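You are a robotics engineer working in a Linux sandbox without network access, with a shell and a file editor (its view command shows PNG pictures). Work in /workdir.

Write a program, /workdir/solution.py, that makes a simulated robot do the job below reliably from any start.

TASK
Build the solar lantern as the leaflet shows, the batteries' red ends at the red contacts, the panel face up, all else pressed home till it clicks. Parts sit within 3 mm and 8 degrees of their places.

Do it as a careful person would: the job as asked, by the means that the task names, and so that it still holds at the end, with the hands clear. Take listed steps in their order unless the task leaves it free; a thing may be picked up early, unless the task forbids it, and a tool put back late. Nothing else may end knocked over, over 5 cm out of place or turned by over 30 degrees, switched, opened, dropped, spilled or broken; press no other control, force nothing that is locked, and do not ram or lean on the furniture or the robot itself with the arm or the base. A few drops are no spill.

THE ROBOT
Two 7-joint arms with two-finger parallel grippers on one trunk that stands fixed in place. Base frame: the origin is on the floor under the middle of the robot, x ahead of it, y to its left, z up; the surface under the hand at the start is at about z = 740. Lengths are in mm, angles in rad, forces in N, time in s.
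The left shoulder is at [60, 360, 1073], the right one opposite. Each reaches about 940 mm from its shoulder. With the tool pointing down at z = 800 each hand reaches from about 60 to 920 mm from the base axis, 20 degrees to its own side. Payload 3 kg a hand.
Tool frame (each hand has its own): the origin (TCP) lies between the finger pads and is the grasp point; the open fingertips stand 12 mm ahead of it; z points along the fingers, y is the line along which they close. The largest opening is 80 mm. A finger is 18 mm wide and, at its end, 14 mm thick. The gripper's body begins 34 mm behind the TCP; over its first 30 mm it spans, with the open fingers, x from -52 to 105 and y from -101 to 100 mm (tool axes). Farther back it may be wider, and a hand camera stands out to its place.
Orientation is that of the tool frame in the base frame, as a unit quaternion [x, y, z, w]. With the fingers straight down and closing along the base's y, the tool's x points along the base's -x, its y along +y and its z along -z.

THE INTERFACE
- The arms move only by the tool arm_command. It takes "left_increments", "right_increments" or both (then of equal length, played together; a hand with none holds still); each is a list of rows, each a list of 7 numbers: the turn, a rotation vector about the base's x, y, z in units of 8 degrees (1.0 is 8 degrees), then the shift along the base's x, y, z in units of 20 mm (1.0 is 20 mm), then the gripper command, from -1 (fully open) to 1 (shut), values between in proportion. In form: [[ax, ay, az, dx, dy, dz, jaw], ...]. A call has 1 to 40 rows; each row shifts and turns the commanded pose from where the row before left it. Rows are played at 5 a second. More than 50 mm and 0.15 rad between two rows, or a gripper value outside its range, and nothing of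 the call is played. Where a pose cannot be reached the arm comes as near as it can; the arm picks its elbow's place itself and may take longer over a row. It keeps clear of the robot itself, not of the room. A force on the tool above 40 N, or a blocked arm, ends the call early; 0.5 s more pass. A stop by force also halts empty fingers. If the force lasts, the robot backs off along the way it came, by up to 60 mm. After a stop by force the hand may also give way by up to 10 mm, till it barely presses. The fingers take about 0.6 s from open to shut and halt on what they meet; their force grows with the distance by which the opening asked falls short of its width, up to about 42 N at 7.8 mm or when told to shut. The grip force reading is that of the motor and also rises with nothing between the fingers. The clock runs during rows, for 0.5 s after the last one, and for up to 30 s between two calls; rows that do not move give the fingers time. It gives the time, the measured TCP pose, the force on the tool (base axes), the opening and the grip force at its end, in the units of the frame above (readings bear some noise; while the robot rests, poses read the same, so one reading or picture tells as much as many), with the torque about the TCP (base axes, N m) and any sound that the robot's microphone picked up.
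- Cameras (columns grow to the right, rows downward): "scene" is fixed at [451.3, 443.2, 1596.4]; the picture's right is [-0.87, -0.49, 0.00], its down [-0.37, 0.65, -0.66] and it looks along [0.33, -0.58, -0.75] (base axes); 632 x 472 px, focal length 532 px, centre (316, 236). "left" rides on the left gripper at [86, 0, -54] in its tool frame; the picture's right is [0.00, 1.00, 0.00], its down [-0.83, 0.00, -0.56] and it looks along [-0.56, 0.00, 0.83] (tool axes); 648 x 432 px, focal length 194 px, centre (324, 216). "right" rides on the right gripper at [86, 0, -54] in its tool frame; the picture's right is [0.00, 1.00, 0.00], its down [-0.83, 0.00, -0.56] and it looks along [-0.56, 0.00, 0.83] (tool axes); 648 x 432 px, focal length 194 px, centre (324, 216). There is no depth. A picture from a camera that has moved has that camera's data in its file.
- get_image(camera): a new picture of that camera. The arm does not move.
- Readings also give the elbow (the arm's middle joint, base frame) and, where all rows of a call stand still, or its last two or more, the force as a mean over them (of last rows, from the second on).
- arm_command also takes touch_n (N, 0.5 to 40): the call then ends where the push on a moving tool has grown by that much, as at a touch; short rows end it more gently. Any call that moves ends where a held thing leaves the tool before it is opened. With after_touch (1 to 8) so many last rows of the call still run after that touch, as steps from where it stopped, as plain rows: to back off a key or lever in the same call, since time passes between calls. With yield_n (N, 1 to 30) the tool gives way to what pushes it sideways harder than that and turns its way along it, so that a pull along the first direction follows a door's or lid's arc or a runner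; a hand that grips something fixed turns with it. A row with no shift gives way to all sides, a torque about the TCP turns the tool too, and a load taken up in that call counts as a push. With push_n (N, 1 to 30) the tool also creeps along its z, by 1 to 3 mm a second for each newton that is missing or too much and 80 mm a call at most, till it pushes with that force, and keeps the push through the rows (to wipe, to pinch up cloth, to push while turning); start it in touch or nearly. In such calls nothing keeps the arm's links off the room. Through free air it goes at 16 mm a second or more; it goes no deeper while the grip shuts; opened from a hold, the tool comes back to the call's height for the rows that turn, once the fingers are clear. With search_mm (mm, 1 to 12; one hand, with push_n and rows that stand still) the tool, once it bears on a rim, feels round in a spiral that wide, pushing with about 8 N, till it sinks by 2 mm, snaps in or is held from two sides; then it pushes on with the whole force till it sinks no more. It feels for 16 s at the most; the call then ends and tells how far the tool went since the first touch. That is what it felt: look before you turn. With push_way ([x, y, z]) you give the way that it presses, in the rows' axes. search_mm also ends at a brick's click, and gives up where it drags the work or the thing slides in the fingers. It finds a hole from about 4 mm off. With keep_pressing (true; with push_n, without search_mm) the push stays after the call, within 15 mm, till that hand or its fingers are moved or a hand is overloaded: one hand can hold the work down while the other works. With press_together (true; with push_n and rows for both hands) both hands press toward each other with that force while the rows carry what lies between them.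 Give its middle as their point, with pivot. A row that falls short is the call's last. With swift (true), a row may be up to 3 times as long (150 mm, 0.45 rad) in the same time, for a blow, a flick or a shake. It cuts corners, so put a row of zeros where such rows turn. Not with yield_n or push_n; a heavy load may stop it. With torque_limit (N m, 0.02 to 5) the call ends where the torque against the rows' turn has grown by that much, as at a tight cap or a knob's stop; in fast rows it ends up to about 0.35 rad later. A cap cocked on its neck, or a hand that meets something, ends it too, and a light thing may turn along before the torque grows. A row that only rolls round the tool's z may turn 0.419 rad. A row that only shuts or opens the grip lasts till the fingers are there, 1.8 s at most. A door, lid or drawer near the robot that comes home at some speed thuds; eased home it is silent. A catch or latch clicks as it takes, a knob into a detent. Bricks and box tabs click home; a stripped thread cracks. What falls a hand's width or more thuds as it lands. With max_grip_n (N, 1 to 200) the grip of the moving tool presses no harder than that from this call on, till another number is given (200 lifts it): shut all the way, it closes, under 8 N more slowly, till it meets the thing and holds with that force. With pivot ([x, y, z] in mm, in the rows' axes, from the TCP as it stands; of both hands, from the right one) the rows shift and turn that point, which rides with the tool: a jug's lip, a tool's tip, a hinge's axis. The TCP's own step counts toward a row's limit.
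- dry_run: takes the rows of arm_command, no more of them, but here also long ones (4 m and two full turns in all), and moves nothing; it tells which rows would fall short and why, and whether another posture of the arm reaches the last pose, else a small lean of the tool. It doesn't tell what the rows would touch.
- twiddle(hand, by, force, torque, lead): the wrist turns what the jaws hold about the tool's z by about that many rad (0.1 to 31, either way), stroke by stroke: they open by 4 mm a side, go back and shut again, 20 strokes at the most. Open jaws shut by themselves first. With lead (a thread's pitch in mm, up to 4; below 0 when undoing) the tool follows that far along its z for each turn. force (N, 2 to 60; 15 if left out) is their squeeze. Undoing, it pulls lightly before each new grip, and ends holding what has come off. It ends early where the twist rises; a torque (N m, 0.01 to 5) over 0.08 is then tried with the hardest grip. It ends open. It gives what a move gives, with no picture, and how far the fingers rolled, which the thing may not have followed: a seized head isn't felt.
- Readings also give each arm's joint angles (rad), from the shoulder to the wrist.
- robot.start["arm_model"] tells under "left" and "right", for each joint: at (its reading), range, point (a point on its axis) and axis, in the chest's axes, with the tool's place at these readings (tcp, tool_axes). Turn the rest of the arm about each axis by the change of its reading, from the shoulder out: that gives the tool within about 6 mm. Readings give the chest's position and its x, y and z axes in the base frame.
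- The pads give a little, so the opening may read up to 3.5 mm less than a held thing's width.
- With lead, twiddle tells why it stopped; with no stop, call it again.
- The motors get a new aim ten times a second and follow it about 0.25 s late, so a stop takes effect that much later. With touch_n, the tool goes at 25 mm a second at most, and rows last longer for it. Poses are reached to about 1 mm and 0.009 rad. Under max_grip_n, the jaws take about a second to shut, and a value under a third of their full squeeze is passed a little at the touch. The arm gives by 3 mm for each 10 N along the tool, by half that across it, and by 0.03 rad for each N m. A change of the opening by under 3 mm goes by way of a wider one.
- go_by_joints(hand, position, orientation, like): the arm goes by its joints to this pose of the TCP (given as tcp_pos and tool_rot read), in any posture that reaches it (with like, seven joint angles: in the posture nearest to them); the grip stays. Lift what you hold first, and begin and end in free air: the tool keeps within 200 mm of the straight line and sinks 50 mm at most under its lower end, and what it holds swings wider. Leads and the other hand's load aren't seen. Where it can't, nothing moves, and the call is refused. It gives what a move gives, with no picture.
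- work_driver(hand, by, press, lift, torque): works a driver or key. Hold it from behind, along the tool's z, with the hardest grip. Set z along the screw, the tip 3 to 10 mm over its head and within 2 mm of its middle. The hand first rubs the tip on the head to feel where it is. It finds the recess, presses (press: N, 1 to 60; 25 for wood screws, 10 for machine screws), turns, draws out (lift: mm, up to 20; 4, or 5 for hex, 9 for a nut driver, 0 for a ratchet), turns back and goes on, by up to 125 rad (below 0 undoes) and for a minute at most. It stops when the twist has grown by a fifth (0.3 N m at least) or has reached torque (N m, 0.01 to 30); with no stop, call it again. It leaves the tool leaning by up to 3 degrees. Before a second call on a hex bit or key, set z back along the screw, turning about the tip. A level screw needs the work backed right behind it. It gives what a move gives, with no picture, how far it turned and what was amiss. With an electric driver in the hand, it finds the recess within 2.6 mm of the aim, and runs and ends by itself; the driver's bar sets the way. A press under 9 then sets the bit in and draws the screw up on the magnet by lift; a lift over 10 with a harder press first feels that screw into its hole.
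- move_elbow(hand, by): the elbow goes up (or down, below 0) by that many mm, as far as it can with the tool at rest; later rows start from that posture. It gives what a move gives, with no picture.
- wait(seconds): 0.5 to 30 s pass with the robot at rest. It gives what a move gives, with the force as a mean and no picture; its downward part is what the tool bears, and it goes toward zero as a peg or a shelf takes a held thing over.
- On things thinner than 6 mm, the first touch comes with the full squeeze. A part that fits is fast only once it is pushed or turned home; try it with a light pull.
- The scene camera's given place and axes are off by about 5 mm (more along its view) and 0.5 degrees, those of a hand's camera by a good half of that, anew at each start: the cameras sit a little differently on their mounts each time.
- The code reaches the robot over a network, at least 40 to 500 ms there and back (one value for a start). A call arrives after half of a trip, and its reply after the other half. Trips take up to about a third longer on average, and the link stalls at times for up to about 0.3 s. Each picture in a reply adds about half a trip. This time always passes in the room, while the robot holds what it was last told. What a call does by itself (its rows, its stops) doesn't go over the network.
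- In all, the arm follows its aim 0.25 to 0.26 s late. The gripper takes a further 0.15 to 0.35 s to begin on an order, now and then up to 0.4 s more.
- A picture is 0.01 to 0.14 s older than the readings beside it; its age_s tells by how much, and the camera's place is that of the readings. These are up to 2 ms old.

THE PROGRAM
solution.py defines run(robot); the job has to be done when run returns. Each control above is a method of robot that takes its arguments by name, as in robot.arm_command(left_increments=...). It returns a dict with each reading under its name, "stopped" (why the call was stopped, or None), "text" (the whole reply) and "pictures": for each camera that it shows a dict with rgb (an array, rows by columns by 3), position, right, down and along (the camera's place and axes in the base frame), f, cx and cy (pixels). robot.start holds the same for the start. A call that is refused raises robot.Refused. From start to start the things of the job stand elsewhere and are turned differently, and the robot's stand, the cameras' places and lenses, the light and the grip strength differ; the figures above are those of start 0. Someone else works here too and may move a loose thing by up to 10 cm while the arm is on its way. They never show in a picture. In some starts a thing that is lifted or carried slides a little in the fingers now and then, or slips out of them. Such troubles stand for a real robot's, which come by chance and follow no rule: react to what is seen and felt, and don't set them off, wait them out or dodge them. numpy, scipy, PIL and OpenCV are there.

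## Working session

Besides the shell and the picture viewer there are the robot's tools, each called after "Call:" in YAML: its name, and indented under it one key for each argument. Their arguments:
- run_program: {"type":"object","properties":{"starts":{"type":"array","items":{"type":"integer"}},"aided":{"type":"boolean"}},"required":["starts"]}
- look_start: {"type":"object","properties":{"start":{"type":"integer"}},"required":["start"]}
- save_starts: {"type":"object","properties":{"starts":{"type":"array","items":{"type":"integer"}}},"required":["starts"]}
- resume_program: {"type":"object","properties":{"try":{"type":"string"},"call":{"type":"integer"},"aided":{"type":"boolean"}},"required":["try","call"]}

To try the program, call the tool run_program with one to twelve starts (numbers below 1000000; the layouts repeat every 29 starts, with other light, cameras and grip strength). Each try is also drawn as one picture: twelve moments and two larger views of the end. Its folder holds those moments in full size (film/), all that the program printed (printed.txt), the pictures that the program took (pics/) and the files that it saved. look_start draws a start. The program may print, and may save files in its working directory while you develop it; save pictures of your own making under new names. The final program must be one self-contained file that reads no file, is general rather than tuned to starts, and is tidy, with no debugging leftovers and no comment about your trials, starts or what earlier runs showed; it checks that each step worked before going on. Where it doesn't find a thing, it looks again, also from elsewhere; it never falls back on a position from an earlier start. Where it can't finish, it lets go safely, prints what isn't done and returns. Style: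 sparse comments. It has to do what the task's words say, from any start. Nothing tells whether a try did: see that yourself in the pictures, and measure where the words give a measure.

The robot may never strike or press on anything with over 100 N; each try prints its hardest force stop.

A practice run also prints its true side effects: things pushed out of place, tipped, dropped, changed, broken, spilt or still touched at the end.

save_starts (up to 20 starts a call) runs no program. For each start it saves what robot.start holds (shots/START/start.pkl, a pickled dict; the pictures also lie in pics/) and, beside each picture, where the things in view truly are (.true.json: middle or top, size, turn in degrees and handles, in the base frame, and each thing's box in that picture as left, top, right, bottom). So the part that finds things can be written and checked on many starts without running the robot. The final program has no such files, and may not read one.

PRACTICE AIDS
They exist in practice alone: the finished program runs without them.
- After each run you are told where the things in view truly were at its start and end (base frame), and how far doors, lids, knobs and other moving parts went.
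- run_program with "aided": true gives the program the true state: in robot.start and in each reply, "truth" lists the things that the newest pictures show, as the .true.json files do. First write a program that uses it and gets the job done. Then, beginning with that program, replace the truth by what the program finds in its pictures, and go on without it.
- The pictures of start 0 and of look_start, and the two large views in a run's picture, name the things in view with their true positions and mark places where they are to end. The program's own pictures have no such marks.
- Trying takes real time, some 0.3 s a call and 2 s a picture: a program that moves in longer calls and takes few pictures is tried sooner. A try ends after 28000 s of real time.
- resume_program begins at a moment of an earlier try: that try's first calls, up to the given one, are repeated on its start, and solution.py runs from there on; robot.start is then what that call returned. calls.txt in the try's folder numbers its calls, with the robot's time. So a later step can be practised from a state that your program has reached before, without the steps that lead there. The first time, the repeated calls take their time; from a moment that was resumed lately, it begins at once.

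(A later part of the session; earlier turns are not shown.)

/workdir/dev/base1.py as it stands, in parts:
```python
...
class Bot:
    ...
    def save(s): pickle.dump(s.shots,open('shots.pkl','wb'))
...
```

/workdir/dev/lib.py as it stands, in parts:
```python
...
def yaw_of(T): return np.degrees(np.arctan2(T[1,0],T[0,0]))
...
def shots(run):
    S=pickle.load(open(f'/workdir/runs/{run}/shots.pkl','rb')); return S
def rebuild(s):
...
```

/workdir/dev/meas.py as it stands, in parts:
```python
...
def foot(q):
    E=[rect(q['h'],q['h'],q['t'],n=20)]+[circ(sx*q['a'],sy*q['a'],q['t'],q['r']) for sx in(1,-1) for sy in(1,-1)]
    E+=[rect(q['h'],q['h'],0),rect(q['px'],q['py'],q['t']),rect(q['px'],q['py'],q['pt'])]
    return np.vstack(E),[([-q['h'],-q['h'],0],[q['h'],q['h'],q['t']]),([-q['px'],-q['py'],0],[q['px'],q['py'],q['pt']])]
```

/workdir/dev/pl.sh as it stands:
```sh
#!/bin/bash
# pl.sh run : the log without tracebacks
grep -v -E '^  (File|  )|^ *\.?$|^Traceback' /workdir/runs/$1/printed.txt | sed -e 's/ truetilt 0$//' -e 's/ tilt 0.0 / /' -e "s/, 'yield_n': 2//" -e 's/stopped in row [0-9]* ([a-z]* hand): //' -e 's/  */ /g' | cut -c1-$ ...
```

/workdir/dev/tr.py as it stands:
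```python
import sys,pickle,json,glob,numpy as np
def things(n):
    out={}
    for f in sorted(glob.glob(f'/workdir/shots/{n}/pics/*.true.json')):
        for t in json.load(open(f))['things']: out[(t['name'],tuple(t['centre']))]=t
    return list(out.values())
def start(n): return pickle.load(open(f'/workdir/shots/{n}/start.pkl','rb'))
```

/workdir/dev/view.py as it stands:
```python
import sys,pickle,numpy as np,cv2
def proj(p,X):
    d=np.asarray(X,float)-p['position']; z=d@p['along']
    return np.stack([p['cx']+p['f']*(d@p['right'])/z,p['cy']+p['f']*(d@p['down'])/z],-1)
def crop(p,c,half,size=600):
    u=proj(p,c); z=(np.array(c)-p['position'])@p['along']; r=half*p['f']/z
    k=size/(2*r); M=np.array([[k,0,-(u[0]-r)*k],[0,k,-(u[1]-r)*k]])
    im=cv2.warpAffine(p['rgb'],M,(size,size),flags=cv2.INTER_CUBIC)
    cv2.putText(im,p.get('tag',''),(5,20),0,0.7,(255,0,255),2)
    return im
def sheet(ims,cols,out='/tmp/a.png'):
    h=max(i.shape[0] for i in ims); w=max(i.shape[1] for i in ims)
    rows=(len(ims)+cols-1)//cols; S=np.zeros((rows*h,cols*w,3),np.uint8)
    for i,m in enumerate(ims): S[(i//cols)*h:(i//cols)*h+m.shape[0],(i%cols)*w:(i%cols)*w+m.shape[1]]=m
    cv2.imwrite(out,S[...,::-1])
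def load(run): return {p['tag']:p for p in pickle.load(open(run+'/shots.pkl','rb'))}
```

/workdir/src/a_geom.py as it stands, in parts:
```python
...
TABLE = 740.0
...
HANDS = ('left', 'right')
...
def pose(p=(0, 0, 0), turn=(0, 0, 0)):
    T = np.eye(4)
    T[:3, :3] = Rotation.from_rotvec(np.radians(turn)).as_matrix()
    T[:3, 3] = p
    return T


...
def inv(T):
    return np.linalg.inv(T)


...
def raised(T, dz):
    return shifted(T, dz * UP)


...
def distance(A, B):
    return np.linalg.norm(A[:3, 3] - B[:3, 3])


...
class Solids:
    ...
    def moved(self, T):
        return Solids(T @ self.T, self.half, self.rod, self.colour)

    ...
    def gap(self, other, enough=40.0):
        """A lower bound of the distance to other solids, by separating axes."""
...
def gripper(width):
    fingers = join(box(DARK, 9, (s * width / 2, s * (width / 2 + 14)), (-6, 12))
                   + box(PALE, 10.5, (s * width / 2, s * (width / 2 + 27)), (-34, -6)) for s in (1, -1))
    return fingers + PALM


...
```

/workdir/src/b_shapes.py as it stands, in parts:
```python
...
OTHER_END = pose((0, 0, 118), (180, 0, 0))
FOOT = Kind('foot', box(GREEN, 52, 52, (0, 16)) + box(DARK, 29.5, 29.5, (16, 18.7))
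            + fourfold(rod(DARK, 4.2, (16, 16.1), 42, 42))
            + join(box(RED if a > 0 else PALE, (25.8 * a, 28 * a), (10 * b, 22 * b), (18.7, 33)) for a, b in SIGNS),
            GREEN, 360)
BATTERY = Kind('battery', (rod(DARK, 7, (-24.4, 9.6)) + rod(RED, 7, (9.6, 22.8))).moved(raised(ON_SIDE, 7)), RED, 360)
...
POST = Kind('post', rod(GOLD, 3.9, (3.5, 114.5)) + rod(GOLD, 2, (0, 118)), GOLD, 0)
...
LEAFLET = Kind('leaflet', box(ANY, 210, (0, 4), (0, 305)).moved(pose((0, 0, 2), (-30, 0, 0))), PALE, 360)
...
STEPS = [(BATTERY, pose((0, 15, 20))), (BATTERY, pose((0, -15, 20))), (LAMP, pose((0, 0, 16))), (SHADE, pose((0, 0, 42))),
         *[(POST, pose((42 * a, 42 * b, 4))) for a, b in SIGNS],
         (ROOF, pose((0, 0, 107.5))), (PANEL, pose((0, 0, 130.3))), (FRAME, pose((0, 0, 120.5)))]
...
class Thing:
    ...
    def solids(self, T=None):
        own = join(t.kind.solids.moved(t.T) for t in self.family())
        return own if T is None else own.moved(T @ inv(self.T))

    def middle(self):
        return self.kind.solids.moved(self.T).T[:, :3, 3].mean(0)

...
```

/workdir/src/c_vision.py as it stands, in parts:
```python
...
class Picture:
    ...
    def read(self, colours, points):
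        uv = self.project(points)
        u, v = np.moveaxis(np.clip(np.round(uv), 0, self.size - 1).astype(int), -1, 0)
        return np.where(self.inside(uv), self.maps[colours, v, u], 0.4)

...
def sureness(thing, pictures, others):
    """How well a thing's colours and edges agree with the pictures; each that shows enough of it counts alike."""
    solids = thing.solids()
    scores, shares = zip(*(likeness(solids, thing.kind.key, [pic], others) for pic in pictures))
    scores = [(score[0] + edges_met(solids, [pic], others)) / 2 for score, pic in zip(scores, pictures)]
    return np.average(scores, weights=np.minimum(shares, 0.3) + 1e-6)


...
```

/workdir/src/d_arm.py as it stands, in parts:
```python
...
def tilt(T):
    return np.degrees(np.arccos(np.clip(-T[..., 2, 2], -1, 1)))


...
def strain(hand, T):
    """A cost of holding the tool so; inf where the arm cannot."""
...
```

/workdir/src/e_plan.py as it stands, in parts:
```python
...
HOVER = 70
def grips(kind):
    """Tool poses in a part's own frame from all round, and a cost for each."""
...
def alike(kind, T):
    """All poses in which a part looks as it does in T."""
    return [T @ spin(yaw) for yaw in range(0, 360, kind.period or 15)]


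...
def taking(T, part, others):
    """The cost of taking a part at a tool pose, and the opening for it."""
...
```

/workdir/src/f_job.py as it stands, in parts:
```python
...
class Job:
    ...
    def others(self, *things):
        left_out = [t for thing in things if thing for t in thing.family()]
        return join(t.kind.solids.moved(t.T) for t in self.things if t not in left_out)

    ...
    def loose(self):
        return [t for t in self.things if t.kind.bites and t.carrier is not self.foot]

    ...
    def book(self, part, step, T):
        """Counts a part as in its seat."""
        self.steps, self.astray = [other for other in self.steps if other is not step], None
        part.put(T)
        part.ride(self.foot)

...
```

Call:
run_program:
  starts: [16,19,20,21,22,23]
  aided: true

```text
start 16: the program ran to its end; ended at 879 s after 396 calls; force stops 0; side effects: none; picture: runs/029_start16/film.png
truly, at the start (base frame, mm): lantern foot middle [741.0, -109.0, 756.0], turned -82.0 degrees; lantern solar panel middle [690.0, 124.0, 756.0], turned -55.0 degrees; red-ended battery middle [630.0, 210.0, 753.0], turned 35.0 degrees; red-ended battery middle [656.0, 173.0, 753.0], turned 35.0 degrees; lamp unit middle [799.0, 64.0, 774.0], turned -82.0 degrees; opal shade middle [833.0, 226.0, 776.0], turned -117.0 degrees; corner post middle [843.0, -177.0, 804.0], turned -85.0 degrees; corner post middle [847.0, -217.0, 804.0], turned -85.0 degrees; corner post middle [850.0, -257.0, 804.0], turned -85.0 degrees; corner post middle [853.0, -297.0, 804.0], turned -85.0 degrees; lantern roof middle [736.0, -268.0, 754.0], turned -103.0 degrees; panel frame middle [804.0, -447.0, 748.0], turned -67.0 degrees; parts rest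 middle [665.0, 160.0, 747.0], turned -55.0 degrees
truly, at the end (base frame, mm): lantern foot middle [741.0, -108.0, 756.0], turned -82.0 degrees; lantern solar panel middle [690.0, 124.0, 756.0], turned -55.0 degrees; lamp unit middle [741.0, -108.0, 790.0], turned -82.0 degrees; opal shade middle [741.0, -108.0, 818.0], turned -82.0 degrees; corner post middle [706.0, -155.0, 803.0], turned -67.0 degrees; corner post middle [777.0, -60.0, 803.0], turned -67.0 degrees; corner post middle [789.0, -143.0, 803.0], turned -126.0 degrees; corner post middle [829.0, -134.0, 744.0], turned -42.0 degrees; lantern roof middle [736.0, -268.0, 754.0], turned -103.0 degrees; panel frame middle [804.0, -447.0, 748.0], turned -67.0 degrees; parts rest middle [665.0, 161.0, 747.0], turned -55.0 degrees
                                                                                                                                                                                                                                                                                                                                                                                                                                                                                                                                                                                                                                                                                                                                                                                                                                                                                                                                                                                                                                                                                                                                                                                                                                                                                                                                                                                                                                                                                                                                                                                                                                                         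                                                                                                                                                                                                                                                                                                                                                                                                                                                                                                                                                                                                                                                                                                                                                                                                                                                                                                                                         .

start 19: the program ran to its end; ended at 704 s after 271 calls; force stops 0; side effects: none; picture: runs/029_start19/film.png
truly, at the start (base frame, mm): lantern foot middle [774.0, -89.0, 756.0], turned -86.0 degrees; lantern solar panel middle [603.0, -34.0, 756.0], turned -100.0 degrees; red-ended battery middle [621.0, 68.0, 753.0], turned -10.0 degrees; red-ended battery middle [613.0, 24.0, 753.0], turned -10.0 degrees; lamp unit middle [815.0, 96.0, 774.0], turned -76.0 degrees; opal shade middle [693.0, 175.0, 776.0], turned -89.0 degrees; corner post middle [859.0, -235.0, 804.0], turned -100.0 degrees; corner post middle [852.0, -274.0, 804.0], turned -100.0 degrees; corner post middle [845.0, -313.0, 804.0], turned -100.0 degrees; corner post middle [838.0, -353.0, 804.0], turned -100.0 degrees; lantern roof middle [729.0, -288.0, 754.0], turned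 -77.0 degrees; panel frame middle [734.0, -426.0, 748.0], turned -124.0 degrees; parts rest middle [610.0, 9.0, 747.0], turned -100.0 degrees
truly, at the end (base frame, mm): lantern foot middle [774.0, -89.0, 756.0], turned -86.0 degrees; lantern solar panel middle [603.0, -34.0, 756.0], turned -100.0 degrees; red-ended battery middle [789.0, -88.0, 767.0], turned -86.0 degrees; red-ended battery middle [772.0, -54.0, 768.0], turned -86.0 degrees; lamp unit middle [815.0, 96.0, 774.0], turned -76.0 degrees; opal shade middle [693.0, 175.0, 776.0], turned -89.0 degrees; corner post middle [859.0, -235.0, 804.0], turned -100.0 degrees; corner post middle [852.0, -274.0, 804.0], turned -100.0 degrees; corner post middle [845.0, -313.0, 804.0], turned -100.0 degrees; corner post middle [838.0, -353.0, 804.0], turned -100.0 degrees; lantern roof middle [729.0, -288.0, 754.0], turned -77.0 degrees; panel frame middle [734.0, -426.0, 748.0], turned -124.0 degrees
                                                                                                                                                                                                                                                                                                                                                                                                                                                                                                                                                                                                                                                                                                                                                                                                                                                                                                                                                                                                                                                                                                                                                                                                                                                                                                                                                                                                                                                                                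                                                                                                                                                                                                                                                                                                                                                                                                                                                                                                                                                                                                                                                                                                                                                                                                                                                                                                                                                                                                                                                                                                                  .

start 20: the program ran to its end; ended at 448 s after 191 calls; force stops 0; side effects: none; picture: runs/029_start20/film.png
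truly, at the start (base frame, mm): lantern foot middle [775.0, -73.0, 756.0], turned -90.0 degrees; lantern solar panel middle [632.0, 41.0, 756.0], turned -95.0 degrees; red-ended battery middle [641.0, 145.0, 753.0], turned -5.0 degrees; red-ended battery middle [637.0, 100.0, 753.0], turned -5.0 degrees; lamp unit middle [800.0, 43.0, 774.0], turned -87.0 degrees; opal shade middle [815.0, 169.0, 776.0], turned -114.0 degrees; corner post middle [859.0, -264.0, 804.0], turned -121.0 degrees; corner post middle [839.0, -298.0, 804.0], turned -121.0 degrees; corner post middle [818.0, -332.0, 804.0], turned -121.0 degrees; corner post middle [798.0, -367.0, 804.0], turned -121.0 degrees; lantern roof middle [670.0, -288.0, 754.0], turned -95.0 degrees; panel frame middle [686.0, -408.0, 748.0], turned -98.0 degrees; parts rest middle [636.0, 85.0, 747.0], turned -95.0 degrees; post holder middle [828.0, -315.0, 752.0], turned -121.0 degrees
truly, at the end (base frame, mm): lantern foot middle [776.0, -74.0, 756.0], turned -90.0 degrees; lantern solar panel middle [632.0, 42.0, 756.0], turned -95.0 degrees; red-ended battery middle [762.0, -74.0, 767.0], turned -89.0 degrees; red-ended battery middle [791.0, -73.0, 767.0], turned -90.0 degrees; lamp unit middle [750.0, 74.0, 765.0], turned 107.0 degrees; opal shade middle [815.0, 169.0, 776.0], turned -114.0 degrees; corner post middle [859.0, -264.0, 804.0], turned -121.0 degrees; corner post middle [839.0, -298.0, 804.0], turned -121.0 degrees; corner post middle [818.0, -332.0, 804.0], turned -121.0 degrees; corner post middle [798.0, -367.0, 804.0], turned -121.0 degrees; lantern roof middle [670.0, -288.0, 754.0], turned -95.0 degrees; panel frame middle [686.0, -408.0, 748.0], turned -98.0 degrees
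                                                                                                                                                                                                                                                                                                                                                                                                                                                                                                                                                                                                                                                                                                                                                                                                                                                                                                                                                                                                                                                                                                                                                                                                                                                                                                                                                                                                                                                                                                                                                                                                                                                                                                                                                                                                                                                                                                                                                                                                                                                                                                                                                                                                                                                                                                                                                                                                                                                                                                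                                                                                                  .

start 21: the program ran to its end; ended at 1049 s after 526 calls; force stops 0; side effects: none; picture: runs/029_start21/film.png
truly, at the start (base frame, mm): lantern foot middle [715.0, -88.0, 756.0], turned -84.0 degrees; lantern solar panel middle [691.0, 46.0, 756.0], turned -66.0 degrees; red-ended battery middle [648.0, 141.0, 753.0], turned 24.0 degrees; red-ended battery middle [667.0, 99.0, 753.0], turned 24.0 degrees; lamp unit middle [852.0, -25.0, 774.0], turned -77.0 degrees; opal shade middle [895.0, 87.0, 776.0], turned -67.0 degrees; corner post middle [824.0, -258.0, 804.0], turned -95.0 degrees; corner post middle [820.0, -298.0, 804.0], turned -95.0 degrees; corner post middle [817.0, -338.0, 804.0], turned -95.0 degrees; corner post middle [814.0, -378.0, 804.0], turned -95.0 degrees; lantern roof middle [672.0, -223.0, 754.0], turned -82.0 degrees; panel frame middle [632.0, -366.0, 748.0], turned -89.0 degrees; parts rest middle [673.0, 86.0, 747.0], turned -66.0 degrees
truly, at the end (base frame, mm): lantern foot middle [715.0, -88.0, 756.0], turned -84.0 degrees; lantern solar panel middle [696.0, -13.0, 745.0], turned -79.0 degrees; lamp unit middle [715.0, -88.0, 790.0], turned -84.0 degrees; opal shade middle [715.0, -88.0, 818.0], turned -84.0 degrees; corner post middle [678.0, -134.0, 803.0], turned -84.0 degrees; corner post middle [752.0, -42.0, 803.0], turned -68.0 degrees; corner post middle [762.0, -125.0, 803.0], turned -69.0 degrees; corner post middle [669.0, -51.0, 803.0], turned -72.0 degrees; lantern roof middle [715.0, -88.0, 861.0], turned -84.0 degrees; panel frame middle [632.0, -366.0, 748.0], turned -89.0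 degrees
                                                                                                                                                                                                                                                                                                                                                                                                                                                                                                                                                                                                                                                                                                                                                                                                                                                                                                                                                                                                                                                                                                                                                                                                                                                                                                                                                                                                                                                                                                                                                                                                                                                                                                                                                                                                                                                                                                                                                                                                                                                                                                                                                                                                                                                                                                                                                                                                                                                                                       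                                                                                                           .

start 22: the program ran to its end; ended at 491 s after 213 calls; force stops 0; side effects: none; picture: runs/029_start22/film.png
truly, at the start (base frame, mm): lantern foot middle [744.0, -78.0, 756.0], turned -110.0 degrees; lantern solar panel middle [649.0, 105.0, 756.0], turned -92.0 degrees; red-ended battery middle [652.0, 209.0, 753.0], turned -2.0 degrees; red-ended battery middle [651.0, 164.0, 753.0], turned -2.0 degrees; lamp unit middle [757.0, 94.0, 774.0], turned -118.0 degrees; opal shade middle [787.0, 189.0, 776.0], turned -98.0 degrees; corner post middle [840.0, -289.0, 804.0], turned -104.0 degrees; corner post middle [830.0, -328.0, 804.0], turned -104.0 degrees; corner post middle [821.0, -367.0, 804.0], turned -104.0 degrees; corner post middle [811.0, -406.0, 804.0], turned -104.0 degrees; lantern roof middle [650.0, -281.0, 754.0], turned -96.0 degrees; panel frame middle [730.0, -396.0, 748.0], turned -87.0 degrees; parts rest middle [651.0, 149.0, 747.0], turned -92.0 degrees; post holder middle [826.0, -348.0, 752.0], turned -104.0 degrees
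truly, at the end (base frame, mm): lantern foot middle [746.0, -78.0, 756.0], turned -110.0 degrees; lantern solar panel middle [649.0, 104.0, 756.0], turned -92.0 degrees; red-ended battery middle [760.0, -83.0, 767.0], turned -111.0 degrees; red-ended battery middle [732.0, -73.0, 767.0], turned -109.0 degrees; lamp unit middle [781.0, 58.0, 765.0], turned 163.0 degrees; opal shade middle [787.0, 189.0, 776.0], turned -98.0 degrees; corner post middle [840.0, -289.0, 804.0], turned -104.0 degrees; corner post middle [830.0, -328.0, 804.0], turned -104.0 degrees; corner post middle [821.0, -367.0, 804.0], turned -104.0 degrees; corner post middle [811.0, -406.0, 804.0], turned -104.0 degrees; lantern roof middle [650.0, -281.0, 754.0], turned -96.0 degrees; panel frame middle [730.0, -396.0, 748.0], turned -87.0 degrees; parts rest middle [651.0, 148.0, 747.0], turned -92.0 degrees
                                                                                                                                                                                                                                                                                                                                                                                                                                                                                                                                                                                                                                                                                                                                                                                                                                                                                                                                                                                                                                                                                                                                                                                                                                                                                                                                                                                                                                                                                                                                                               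                                                                                                                                                                                                                                                                                                                                                                                                                                                                                                                                                                                                                                                                                                                                                                                                                                                                                                                                                                                                                                   .

start 23: the program ran to its end; ended at 885 s after 416 calls; force stops 0; side effects: none; picture: runs/029_start23/film.png
truly, at the start (base frame, mm): lantern foot middle [752.0, -66.0, 756.0], turned -107.0 degrees; lantern solar panel middle [694.0, 115.0, 756.0], turned -67.0 degrees; red-ended battery middle [654.0, 211.0, 753.0], turned 23.0 degrees; red-ended battery middle [671.0, 169.0, 753.0], turned 23.0 degrees; lamp unit middle [820.0, 59.0, 774.0], turned -93.0 degrees; opal shade middle [827.0, 173.0, 776.0], turned -113.0 degrees; corner post middle [826.0, -292.0, 804.0], turned -98.0 degrees; corner post middle [820.0, -332.0, 804.0], turned -98.0 degrees; corner post middle [814.0, -371.0, 804.0], turned -98.0 degrees; corner post middle [809.0, -411.0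, 804.0], turned -98.0 degrees; lantern roof middle [612.0, -231.0, 754.0], turned -83.0 degrees; panel frame middle [698.0, -389.0, 748.0], turned -86.0 degrees; parts rest middle [677.0, 155.0, 747.0], turned -67.0 degrees
truly, at the end (base frame, mm): lantern foot middle [753.0, -66.0, 756.0], turned -107.0 degrees; lantern solar panel middle [694.0, 115.0, 756.0], turned -67.0 degrees; lamp unit middle [753.0, -66.0, 790.0], turned -107.0 degrees; opal shade middle [753.0, -66.0, 818.0], turned -107.0 degrees; corner post middle [725.0, -14.0, 803.0], turned -76.0 degrees; corner post middle [781.0, -119.0, 803.0], turned -91.0 degrees; corner post middle [805.0, -38.0, 803.0], turned -92.0 degrees; corner post middle [900.0, -96.0, 744.0], turned 176.0 degrees; lantern roof middle [612.0, -231.0, 754.0], turned -83.0 degrees; panel frame middle [698.0, -389.0, 748.0], turned -86.0 degrees
                                                                                                                                                                                                                                                                                                                                                                                                                                                                                                                                                                                                                                                                                                                                                                                                                                                                                                                                                                                                                                                                                                                                                                                                                                                                                                                                                                                                                                                                                                                                               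                                                                                                                                                                                                                                                                                                                                                                                                                                                                                                                                                                                                                                                                                                                                                                                                                                                                                                                                                                                                                                                   .
```

```bash
cd /workdir && python3 dev/sm.py 029 v; grep -h DEVDROP runs/029*/printed.txt | wc -l
```

```text
029_start16 
  #23 BA r 10° tu0.92 h(battery a 0.88) FOUND(0.0 [-0.4 0.2 0. ] yaw -0.1 truetilt 1)
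  #51 BA r 10° tP*
  #77 LA l RELAY 10° t
  #99 BA r 0° tP*
  #127 LA l 15° h(lamp u 0.96)
  #132 LA l 15° {DROP #142} tu0.86 h(lamp u 0.95) FOUND(0.0 [-0.1 -0. 0. ] yaw -0.3 truetilt 0)
  #158 LA l 15° t*P
  #185 SH l 15° {#197T} tu0.42 h(shade a 0.00) U tu0.86 h(shade a 0.85) FOUND(0.2 [-0.2 0. 0.9] yaw 0.0 truetilt 0)
  #242 SH r 10° t C(T,0.63,3.1) [shade] t3*
  #276 PO r 10° {#289T} tu0.85 h(post a 0.95) FOUND(90.0 [ 0. 0.4 -0.1] yaw -0.0 truetilt 90)
  #305 PO r 10° t*P
  #331 PO r 10° t*P
  #358 PO r 10° t*P !choose no way to bring the post to its place! !choose no way to bring the post to its place! !choose no way to bring the post to its place! !choose no way to bring the post to its place! !choose no way to bring the post to its place! !fill no way to bring the post to its place! Not done: post, roof, solar panel, panel frame (no way to bring the post to its place) END 879|1134
029_start19 
  #23 BA r 0° tu0.47 h(battery a 0.00) tu0.61 h(battery a 0.00) U tu0.45 h(battery a 0.00) U tu0.59 h(battery a 0.00) U tu0.46 h(battery a 0.00) FOUND(2.7 [ 0.3 -0.1 -0.2] yaw -0.2 truetilt 1)
  #127 BA r 10° tPtPtP*
  #171 BA r 11° h(battery a 0.00) U U tu0.59 h(battery a 0.00) tu0.45 h(battery a 0.00) tu0.42 h(battery a 0.00) tu0.91 h(battery a 0.00) FOUND(17.7 [-0.4 0.3 0.6] yaw -0.4 truetilt 101) !choose no way to bring the battery to its place! !choose no way to bring the battery to its place! !choose no way to bring the battery to its place! !choose no way to bring the battery to its place! !choose no way to bring the battery to its place! !fill no way to bring the battery to its place! Not done: battery, lamp unit, shade, post, post, post, post, roof, solar panel, panel frame (no way to bring the battery to its place) U END 704|743
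029_start20 
  #25 BA r 0° tu0.91 h(battery a 0.00) FOUND(13.4 [-0.3 -0.2 0.2] yaw 0.2 truetilt 98)
  #53 BA r RELAY 7° t
  #76 BA r 0° tP*
  #106 BA r 0° tP* !choose the left arm fell short! !choose the left arm fell short! U
  #143 LA r 20° tu0.91 h(lamp u 0.44) FOUND(119.3 [-0.5 -0.8 0.1] yaw -0.8 truetilt 120) !choose no way to bring the lamp unit to its place! !choose no way to bring the lamp unit to its place! !choose no way to bring the lamp unit to its place! !choose no way to bring the lamp unit to its place! !fill no way to bring the lamp unit to its place! Not done: lamp unit, shade, post, post, post, post, roof, solar panel, panel frame (no way to bring the lamp unit to its place) U END 448|554
029_start21 
  #23 BA r 0° U tu0.90 h(battery a 0.87) FOUND(0.0 [0.2 0.7 0. ] yaw 0.3 truetilt 36)
  #65 BA r 0° tP*
  #94 BA r 5° tP*
  #120 LA r 25° tu0.89 h(lamp u 0.95) FOUND(0.0 [ 0.6 -0.1 0. ] yaw 0.7 truetilt 0) U
  #162 LA r 20° tP*
  #188 SH l 55° tu0.88 h(shade a 0.90) FOUND(0.0 [-0.2 0.2 0. ] yaw 0.5 truetilt 0)
  #232 SH l 40° t3 C(T,0.85,2.2) [shade] tt*
  #267 PO r 0° tu0.75 h(post a 0.00) FOUND(12.1 [-2. 0.7 8.4] yaw 0.0 truetilt 12)
  #307 PO r 0° t*P
  #334 PO r 0° t*P
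  #360 PO r 0° tP*
  #387 PO r 7° slid(0,10,1°) slid(-0,9,1°) t*P
  #414 RO r 0° tu0.63 h(roof a 0.00) tu0.65 h(roof a 0.00) FOUND(0.0 [-0.8 -1.2 0.4] yaw 0.5 truetilt 0) [roof ] tt*
  #474 PV l 10°
  #477 PV l 10° {#488T} tu0.72 h(solar p 0.94) FOUND(0.0 [ 1.2 -0. -3.5] yaw -1.9 truetilt 8) !choose no way to bring the solar panel to its plac! !choose no way to bring the solar panel to its plac! !choose no way to bring the solar panel to its plac! !choose no way to bring the solar panel to its plac! !fill no way to bring the solar panel to its place! Not done: solar panel, panel frame (no way to bring the solar panel to its place) END 1048|1222
029_start22 
  #23 BA r 10° tu0.91 h(battery a 0.90) FOUND(0.0 [ 0. -0.3 0. ] yaw -0.5 truetilt 6)
  #65 BA l RELAY 0° t
  #86 BA r 0° tP*
  #116 BA r RELAY 5° t
  #138 BA r 0° tP*
  #165 LA l 10° tu0.90 h(lamp u 0.37) FOUND(119.5 [-0.7 -0.1 0.5] yaw 0.2 truetilt 120) !choose no way to bring the lamp unit to its place! !choose no way to bring the lamp unit to its place! !choose no way to bring the lamp unit to its place! !choose no way to bring the lamp unit to its place! !fill no way to bring the lamp unit to its place! Not done: lamp unit, shade, post, post, post, post, roof, solar panel, panel frame (no way to bring the lamp unit to its place) U END 491|613
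029_start23 
  #23 BA r 5° tu0.93 h(battery a 0.94) FOUND(0.0 [0.4 0.6 0. ] yaw -0.3 truetilt 125) U
  #66 BA r 10° tP*
  #95 LA l RELAY 10° t
  #117 BA l 15° tP*
  #145 LA r 0° U tu0.81 h(lamp u 0.92) FOUND(0.0 [-0.4 0.3 0. ] yaw -0.2 truetilt 0)
  #188 LA r 0° tP*
  #214 SH l 10° tu0.83 h(shade a 0.86) FOUND(0.3 [-0.5 0.4 0.6] yaw -0.3 truetilt 0)
  #253 SH l 10° t C(T,0.85,2.8) [shade] t6*
  #290 PO r 10° {#301TT} tu0.84 h(post a 0.89) FOUND(90.0 [ 0.5 0.2 -0.1] yaw -0.0 truetilt 90)
  #326 PO r 10° t*P
  #354 PO r 0° t*P
  #380 PO r 0° tP* !choose no way to bring the post to its place! !choose no way to bring the post to its place! !choose no way to bring the post to its place! !choose no way to bring the post to its place! !choose no way to bring the post to its place! !fill no way to bring the post to its place! Not done: post, roof, solar panel, panel frame (no way to bring the post to its place) END 885|1015
18
```

```bash
cd /workdir && for d in runs/0[01]* runs/02[0-8]*; do [ -f $d/printed.txt ] && grep -H -n -i -E 'slipped out|left the|held thing' $d/printed.txt | grep -v 'trying again' | head -2 | cut -c1-220; done; ls runs | wc -l; for d in runs/*; do echo -n "$(basename $d):$(grep -c PLAN $d/printed.txt) "; done
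```

```text
runs/014_start6/printed.txt:108:[353|485]    #216 r {} at [830.8, -71.3, 995.7] F [0.3, 1.8, 0.7] w 0.3 thud stopped in row 16 (right hand): the held thing left the tool; the comm
runs/014_start6/printed.txt:109:[357|485] TROUBLE in carry the post slipped out
runs/027_start1/printed.txt:102:[408|386] TROUBLE in take the post slipped out
runs/027_start12/printed.txt:138:[463|465]    #265 r {} at [688.4, -82.0, 979.0] F [-0.5, -1.4, 0.4] w 0.1 thud stopped in row 11 (right hand): the held thing left the tool; the comm
runs/027_start12/printed.txt:139:[466|465] TROUBLE in carry the solar panel slipped out
61
003_start0:0 004_start18:0 005_start18:0 006_start18:0 007_start18:0 008_start3:0 009_start18:3 010_start1:0 010_start2:0 010_start5:0 011_start1:1 011_start17:9 011_start18:5 011_start2:5 012_start1:8 012_start18:11 012_start2:10 013_start1:2 013_start10:1 013_start2:1 013_start4:1 013_start6:1 013_start7:1 013_start8:1 013_start9:1 014_start1:14 014_start2:11 014_start4:11 014_start6:8 014_start7:11 014_start9:11 015_start9:0 016_start9:0 017_start9:0 018_start9:0 019_start9:0 020_start9:0 021_start9:0 022_start9:0 023_start9:0 024_start9:0 025_start9:0 026_start9:0 027_start1:13 027_start11:11 027_start12:12 027_start13:10 027_start2:10 027_start7:2 028_start1:13 028_start13:12 028_start14:11 028_start15:11 028_start2:11 028_start7:12 029_start16:13 029_start19:3 029_start20:5 029_start21:15 029_start22:6 029_start23:12 
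```

```bash
cd /workdir && export OMP_NUM_THREADS=1 && cat >> dev/lib.py <<'E'
class FakeRobot:
    class Refused(Exception): pass
    def __init__(s,st): s.start=st
    def dry_run(s,**k): return {'text':'ok'}
def mkjob(p):
    job=Job(FakeRobot(p.state)); job.things=p.things; job.foot=next(t for t in p.things if t.kind is FOOT); job.park=lambda arm:None
    used=[inv(job.foot.T)@t.T for t in job.foot.load]
    job.steps=[s for s in STEPS if not any(np.linalg.norm(s[1][:3,3]-u[:3,3])<1 for u in used)]
    return job
E
cat > /tmp/t4.py <<'E'
exec(open('/workdir/dev/lib.py').read())
for run in ('029_start16','029_start23'):
    p=rebuild(shots(run)[-1]); job=mkjob(p); part=p.held or job.foot.load[-1]
    if p.held: 
        st=min(job.steps,key=lambda s:distance(job.foot.T@s[1],part.T)); job.book(part,st,job.foot.T@st[1])
    part=[t for t in job.loose() if t.kind is POST][0]; goals=alike(POST,job.foot.T@job.steps[0][1]); others=job.others(part)
    print(run,part.middle(),part.T[:3,2],goals[0][:3,3],[ (t.T[:3,3],yaw_of(t.T)) for t in p.things if t.kind is LEAFLET])
    for T in (part.T,part.T@OTHER_END):
      part.T=T
      for hand in HANDS:
        G,c=grips(POST); picks=part.T@G; ok=np.isfinite(strain(hand,picks))&(np.abs(picks[:,2,1])<.75)&(picks[:,2,3]>TABLE+5)
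        good=[i for i in np.nonzero(ok)[0] if np.isfinite(taking(picks[i],part,others)[0])]
        print(hand,ok.sum(),len(good),sorted(set(int(round(tilt(G[i]))) for i in good)))
        n=0;m=0
        for i in good:
            pl=np.array(goals)@G[i]; s=strain(hand,pl)+strain(hand,raised(pl,HOVER)); n+=np.isfinite(s).sum()
        print('  place reach',n)
E
python3 /tmp/t4.py; dev/pl.sh 029_start16 | grep -E 'dry|DEVDROP|#142' | cut -c1-250 | head; dev/pl.sh 029_start23 260| grep -E 'dry' | tail -3;  dev/pl.sh 029_start20 | grep -B4 -A3 'fell short' | head -20
```

```text
029_start16 [ 829.   -133.59  743.9 ] [0.66 0.75 0.  ] [694.04 -71.9  744.02] [(array([938.57,  76.74, 740.  ]), np.float64(-84.81062078387077))]
left 0 0 []
  place reach 0
right 573 0 []
  place reach 0
left 0 0 []
  place reach 0
right 733 0 []
  place reach 0
029_start23 [900.52 -95.84 743.9 ] [ 0.06  1.   -0.  ] [701.01 -94.66 744.02] [(array([909.19, -83.17, 740.  ]), np.float64(-93.84183334767575))]
left 0 0 []
  place reach 0
right 17 0 []
  place reach 0
left 0 0 []
  place reach 0
right 201 0 []
  place reach 0
[70|90] DEVDROP battery 16 25 [740.8 -64.1 885.8]
[265|308] #142 l {} at [788.1, 265.0, 910.9] F [-0.2, -0.7, 0.2] w 0.2 the held thing left the tool; the comman
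[380|463] DEVDROP shade 9 14 [746.4 -88.8 943.8]
[592|765] DEVDROP post 11 14 [ 790.1 -142.9 990.8]
[260|302] #126 r {'touch_n': 3} at [761.8, -74.7, 783.7] F [-0.6, -1.8, -1.1] w 13.1 touch; 
[262|305] #127 r {'push_n': 12} at [761.9, -75.1, 773.2] F [-2.1, 0.1, 10.2] w 13.1 snap 
[265|308] #128 r {'push_n': 1} at [761.8, -75.2, 773.3] F [2.5, 1.0, 1.9] w 13.1 
[270|311] FILLED battery snaps 2 pops 0
[273|312] TROUBLE in choose the left arm fell short
the left arm fell short; trying again
[282|319] TROUBLE in choose the left arm fell short
the left arm fell short; trying again
[289|325] UNFOLD left [0.161, -0.478, -0.325, 2.698, -0.19, 0.908, -0.009]
[289|325] PLAN lamp unit right last=True cost 7.5 lean 20 to [776.7 -73.7 756. ] call 143
[294|329] pic 35 sure 0.95 lamp unit at [799.6 42.9 774. ] yaw 2.9 ERR [-0.4 -0.1 -0. ] yaw -0.1
```

```bash
cd /workdir && python3 - <<'E'
from PIL import Image
import glob
ims=[]
for r in ('16','23','19','20','21','22'):
    f=sorted(glob.glob(f'runs/029_start{r}/film/*')); print(r,f[-3:])
    g=[x for x in f if 'end' in x]
E
ls runs/029_start16/film
```

```text
16 ['runs/029_start16/film/09_545s.png', 'runs/029_start16/film/10_750s.png', 'runs/029_start16/film/11_879s.png']
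23 ['runs/029_start23/film/09_593s.png', 'runs/029_start23/film/10_822s.png', 'runs/029_start23/film/11_885s.png']
19 ['runs/029_start19/film/09_462s.png', 'runs/029_start19/film/10_577s.png', 'runs/029_start19/film/11_704s.png']
20 ['runs/029_start20/film/09_300s.png', 'runs/029_start20/film/10_360s.png', 'runs/029_start20/film/11_448s.png']
21 ['runs/029_start21/film/09_791s.png', 'runs/029_start21/film/10_930s.png', 'runs/029_start21/film/11_1049s.png']
22 ['runs/029_start22/film/09_320s.png', 'runs/029_start22/film/10_377s.png', 'runs/029_start22/film/11_491s.png']
00_0s.png
01_32s.png
02_70s.png
03_104s.png
04_132s.png
05_178s.png
06_256s.png
07_334s.png
08_419s.png
09_545s.png
10_750s.png
11_879s.png
```

```bash
cd /workdir && python3 - <<'E'
from PIL import Image
import glob, numpy as np
ims=[]
for r in ('16','23','19','20','21','22'):
    f=sorted(glob.glob(f'runs/029_start{r}/film/*'))[-1]; im=Image.open(f).convert('RGB'); print(im.size)
    w,h=im.size; ims.append(np.array(im.crop((int(w*.2),int(h*.1),int(w*.8),int(h*.7))).resize((560,420),Image.LANCZOS)))
Image.fromarray(np.vstack([np.hstack(ims[:3]),np.hstack(ims[3:])])).save('/tmp/a.png')
E
```

```text
(640, 400)
(640, 400)
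(640, 400)
(640, 400)
(640, 400)
(640, 400)
```

View /tmp/a.png

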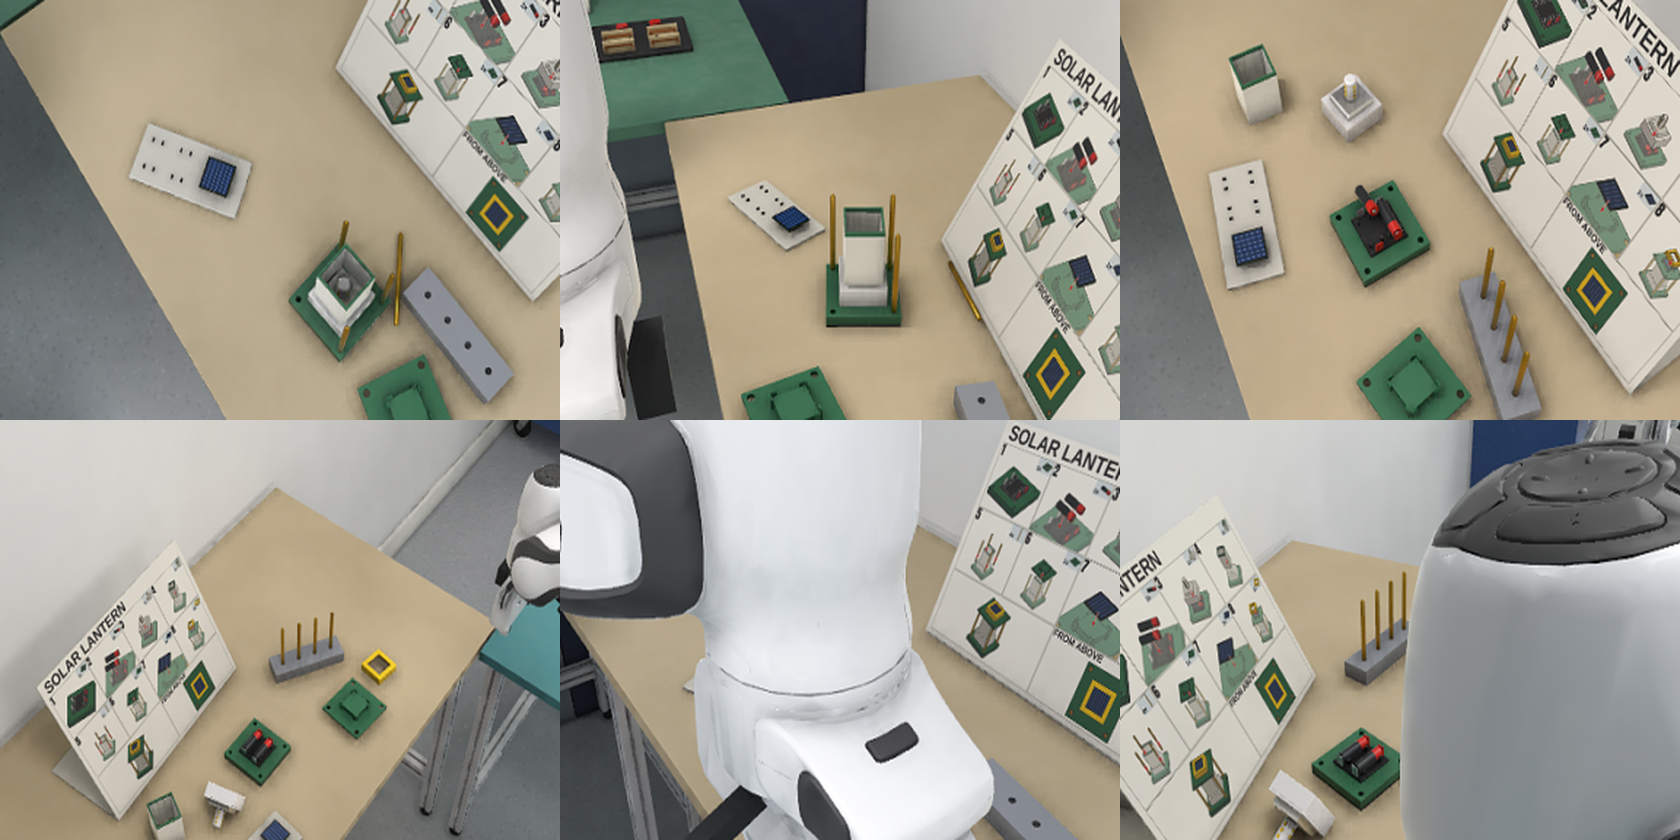

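```bash
cd /workdir && export OMP_NUM_THREADS=1 && for s in 16 19 20 21 22 23; do echo == $s; dev/pl.sh 029_start$s 150 | grep -E 'DEVDROP|RETRIEVED' | sed -e 's/ERR.*//' ; done; cat > /tmp/t5.py <<'E'
exec(open('/workdir/dev/lib.py').read())
for run,name in (('029_start16','corner post'),('029_start23','corner post'),('029_start19','red-ended battery'),('029_start22','red-ended battery'),('029_start21','red-ended battery')):
    last=None; out=[]
    for s in shots(run):
        t=[(t['centre'],t['yaw'],t['tilt']) for t in s['truth'] if t['name']==name and (t['centre'][2]<750 or run=='029_start19')]
        if t and t!=last: out.append((s['state']['time'],t)); last=t
    print(run,out[:7])
E
python3 /tmp/t5.py
```

```text
== 16
[70|90] DEVDROP battery 16 25 [740.8 -64.1 885.8]
[95|121] RETRIEVED battery at [725.6 -18.8 747. ] yaw -45.1 
[292|355] RETRIEVED lamp unit at [785.9 303. 774. ] yaw 32.7 
[380|463] DEVDROP shade 9 14 [746.4 -88.8 943.8]
[486|653] RETRIEVED shade at [773.8 17. 776.9] yaw 84.0 tilt 0.2 
[592|765] DEVDROP post 11 14 [ 790.1 -142.9 990.8]
[613|791] RETRIEVED post at [ 829. -133.6 743.9] yaw 50.3 tilt 90.0 
== 19
[76|89] DEVDROP battery 13 16 [789. -87.8 824.2]
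[336|327] RETRIEVED battery at [620.3 67.9 752.8] yaw -10.2 tilt 2.7 
[667|713] RETRIEVED battery at [771.6 -53.7 768.6] yaw -86.4 tilt 17.7 
== 20
[76|97] DEVDROP battery 17 18 [790.1 -73.9 843.9]
[103|131] RETRIEVED battery at [790.7 -73.2 770.2] yaw 3.2 tilt 13.4 
[307|342] DEVDROP lamp unit 5 6 [780.3 -73.9 861.5]
[365|423] RETRIEVED lamp unit at [749.5 73.2 765.1] yaw -73.8 tilt 119.3 
== 21
[67|85] DEVDROP battery 12 24 [711.6 -34.3 832.4]
[129|152] RETRIEVED battery at [615.2 -68.3 747. ] yaw 157.3 
[260|285] DEVDROP lamp unit 2 8 [742.2 -74.9 874.2]
[302|350] RETRIEVED lamp unit at [845.6 -28.1 774. ] yaw 11.7 
[405|465] DEVDROP shade 3 11 [779. -26.4 898.7]
[451|578] RETRIEVED shade at [878.8 88.2 776. ] yaw 26.5 
[554|688] DEVDROP post 3 15 [ 812.2 -370.6 998.9]
[608|743] RETRIEVED post at [ 801. -377.3 821.4] yaw 149.7 tilt 12.1 
[810|974] DEVDROP roof 10 11 [717.2 -87.7 923.1]
[908|1086] RETRIEVED roof at [715.2 -89.2 862.4] yaw -83.5 
[961|1131] DEVDROP solar panel 6 10 [715.4 -86.2 954.5]
[1020|1198] RETRIEVED solar panel at [697.2 -13. 741.5] yaw 99.1 
== 22
[72|95] DEVDROP battery 17 24 [754.6 -70.8 847. ]
[135|164] RETRIEVED battery at [756. 14.7 747. ] yaw 88.5 
[348|386] DEVDROP lamp unit 17 19 [744.4 -77.8 862. ]
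[410|477] RETRIEVED lamp unit at [780.3 57.9 765.5] yaw 163.2 tilt 119.5 
== 23
[77|103] DEVDROP battery 22 29 [765. -61.3 849.3]
[134|166] RETRIEVED battery at [816.4 14.6 747. ] yaw -8.3 
[337|373] DEVDROP lamp unit 6 10 [750.5 -66.3 886.6]
[401|466] RETRIEVED lamp unit at [670.6 -4.7 774. ] yaw 75.8 
[495|594] DEVDROP shade 4 11 [768.8 -13.8 910.1]
[537|667] RETRIEVED shade at [807.5 107.4 776.6] yaw -21.3 tilt 0.3 
[654|781] DEVDROP post 13 19 [805.8 -83.2 982. ]
[691|822] RETRIEVED post at [900.5 -95.8 743.9] yaw -94.5 tilt 90.0 
029_start16 [(600.2, [([829.0, -134.0, 744.0], -42.0, 90)])]
029_start23 [(662.8, [([900.0, -96.0, 744.0], 176.0, 90)])]
029_start19 [(6.1, [([621.0, 68.0, 753.0], -10.0, 0), ([613.0, 24.0, 753.0], -10.0, 0)]), (88.8, [([620.0, 68.0, 753.0], -10.0, 1), ([772.0, -64.0, 771.0], -75.0, 104)]), (364.8, [([789.0, -89.0, 818.0], -86.0, 6), ([772.0, -64.0, 771.0], -75.0, 104)]), (374.3, [([788.0, -87.0, 790.0], -86.0, 6), ([772.0, -64.0, 771.0], -75.0, 105)]), (374.3, [([788.0, -87.0, 790.0], -86.0, 6), ([772.0, -64.0, 771.0], -76.0, 105)]), (386.3, [([789.0, -87.0, 790.0], -86.0, 6), ([772.0, -62.0, 771.0], -84.0, 102)]), (398.6, [([789.0, -89.0, 789.0], -86.0, 7), ([772.0, -59.0, 770.0], -85.0, 101)])]
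029_start22 [(83.2, [([756.0, 15.0, 747.0], 89.0, 6)]), (192.6, [([585.0, -54.0, 747.0], -65.0, 11), ([756.0, 15.0, 747.0], 89.0, 6)]), (210.7, [([756.0, 15.0, 747.0], 89.0, 6)]), (289.5, [([589.0, 2.0, 747.0], -155.0, 11)])]
029_start21 [(85.2, [([615.0, -69.0, 747.0], 157.0, 36)])]
```

```bash
cd /workdir && export OMP_NUM_THREADS=1 && cat > /tmp/t4.py <<'E'
exec(open('/workdir/dev/lib.py').read())
p=rebuild(shots('029_start19')[-1]); job=mkjob(p)
part=[t for t in job.loose() if t.kind is BATTERY][0]
part.T=pose((771.6,-53.7,768.6),(0,0,-86.4))@pose(turn=(0,17.7,0))@pose((0,0,-7))
print([t for t in p.truth if 'batt' in t['name']])
for sgn in (1,-1):
  part.T=pose((771.6,-53.7,768.6),(0,0,-86.4))@pose(turn=(0,sgn*17.7,0))@pose((0,0,-7))
  others=job.others(part); print(sgn,part.solids().gap(others),sureness(part,[p],others))
  for hand in HANDS:
    G,c=grips(BATTERY); picks=part.T@G; ok=np.isfinite(strain(hand,picks))&(np.abs(picks[:,2,1])<.75)&(picks[:,2,3]>TABLE+5)
    good=[i for i in np.nonzero(ok)[0] if np.isfinite(taking(picks[i],part,others)[0])]
    print(hand,ok.sum(),len(good),sorted(set(int(round(tilt(picks[i]))) for i in good)))
    i=np.argmin(tilt(picks)); print(gripper(14)[:4].moved(picks[i]).gap(others), gripper(20)[:4].moved(picks[i]).gap(others))
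E
python3 /tmp/t4.py; dev/pl.sh 029_start20 | sed -n '/FILLED battery snaps 1/,/FILLED battery snaps 2/p' | grep -E 'watch|PLAN'; grep -n -E '^ *(12[89]|13[0-9]|14[0-3]) ' runs/029_start20/calls.txt | tr '\n' ' '; python3 - <<'E'
import pickle
S=pickle.load(open('/workdir/runs/029_start20/shots.pkl','rb'))
for s in S[28:37]: st=s['state']; print(s['tag'],s['call'],st['left_tcp_pos'],st['left_joint angles'],st['right_tcp_pos'])
E
```

```text
[{'name': 'red-ended battery', 'centre': [789.0, -88.0, 767.0], 'size': [50.0, 14.0, 14.0], 'yaw': -86.0, 'tilt': 6, 'foot_top_z': [759.0, 775.0]}, {'name': 'red-ended battery', 'centre': [772.0, -54.0, 768.0], 'size': [50.0, 14.0, 14.0], 'yaw': -86.0, 'tilt': 101, 'foot_top_z': [753.0, 784.0]}]
1 -3.7059992526174224 0.4977801039694343
left 45 0 []
-2.517521836793035 -2.5328195677874477
right 63 0 []
-2.517521836793035 -2.5328195677874477
-1 -0.19841987503953007 0.8986276906819748
left 45 0 []
-2.5062752738953673 -2.5215610765709306
right 63 0 []
-2.5062752738953673 -2.5215610765709306
[228|261] PLAN battery right last=True cost 4.4 lean 0 to [762.3 -73.7 760. ] call 106
[254|287] watch [(array([ 520.4, -142. , 865. ]), 15, 40)] worker 90
128:128 266.7 s arm_command 129:129 268.0 s arm_command 130:130 270.2 s arm_command 131:131 271.6 s arm_command 132:132 272.7 s arm_command 133:133 273.6 s arm_command 134:134 276.2 s arm_command 135:135 280.9 s arm_command 136:136 282.1 s arm_command 137:137 283.0 s arm_command 138:138 284.1 s arm_command 139:139 284.4 s dry_run 140:140 285.5 s arm_command 141:141 286.6 s arm_command 142:142 289.3 s go_by_joints 143:143 289.5 s dry_run 28_approach 108 [430.1, 419.3, 1010.5] [0.307, -0.504, -0.471, 2.693, -0.278, 0.927, 0.058] [641.8, 146.0, 899.3]
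29_approach 110 [430.0, 419.2, 1010.6] [0.307, -0.504, -0.471, 2.693, -0.278, 0.927, 0.058] [639.4, 145.9, 799.5]
30_carry 117 [430.1, 419.2, 1010.5] [0.307, -0.504, -0.471, 2.693, -0.278, 0.927, 0.056] [762.1, -75.1, 844.8]
31_deliver 120 [520.4, -142.0, 865.0] [0.817, 0.625, 0.129, 1.796, -1.145, 0.794, 2.044] [761.8, -75.1, 844.6]
32_deliver 121 [520.4, -142.0, 865.0] [0.817, 0.625, 0.129, 1.796, -1.145, 0.794, 2.044] [761.8, -75.1, 844.6]
33_insert 123 [520.6, -141.8, 865.3] [0.815, 0.623, 0.129, 1.798, -1.145, 0.794, 2.044] [760.9, -76.1, 796.2]
34_insert 124 [520.6, -141.8, 865.3] [0.815, 0.623, 0.129, 1.798, -1.145, 0.794, 2.044] [760.9, -76.1, 796.2]
35_approach 145 [430.2, 420.1, 1009.6] [0.162, -0.475, -0.326, 2.698, -0.19, 0.906, -0.01] [800.9, 42.2, 898.5]
36_approach 147 [430.2, 420.1, 1009.5] [0.162, -0.475, -0.326, 2.698, -0.19, 0.906, -0.01] [800.4, 43.1, 833.3]
```

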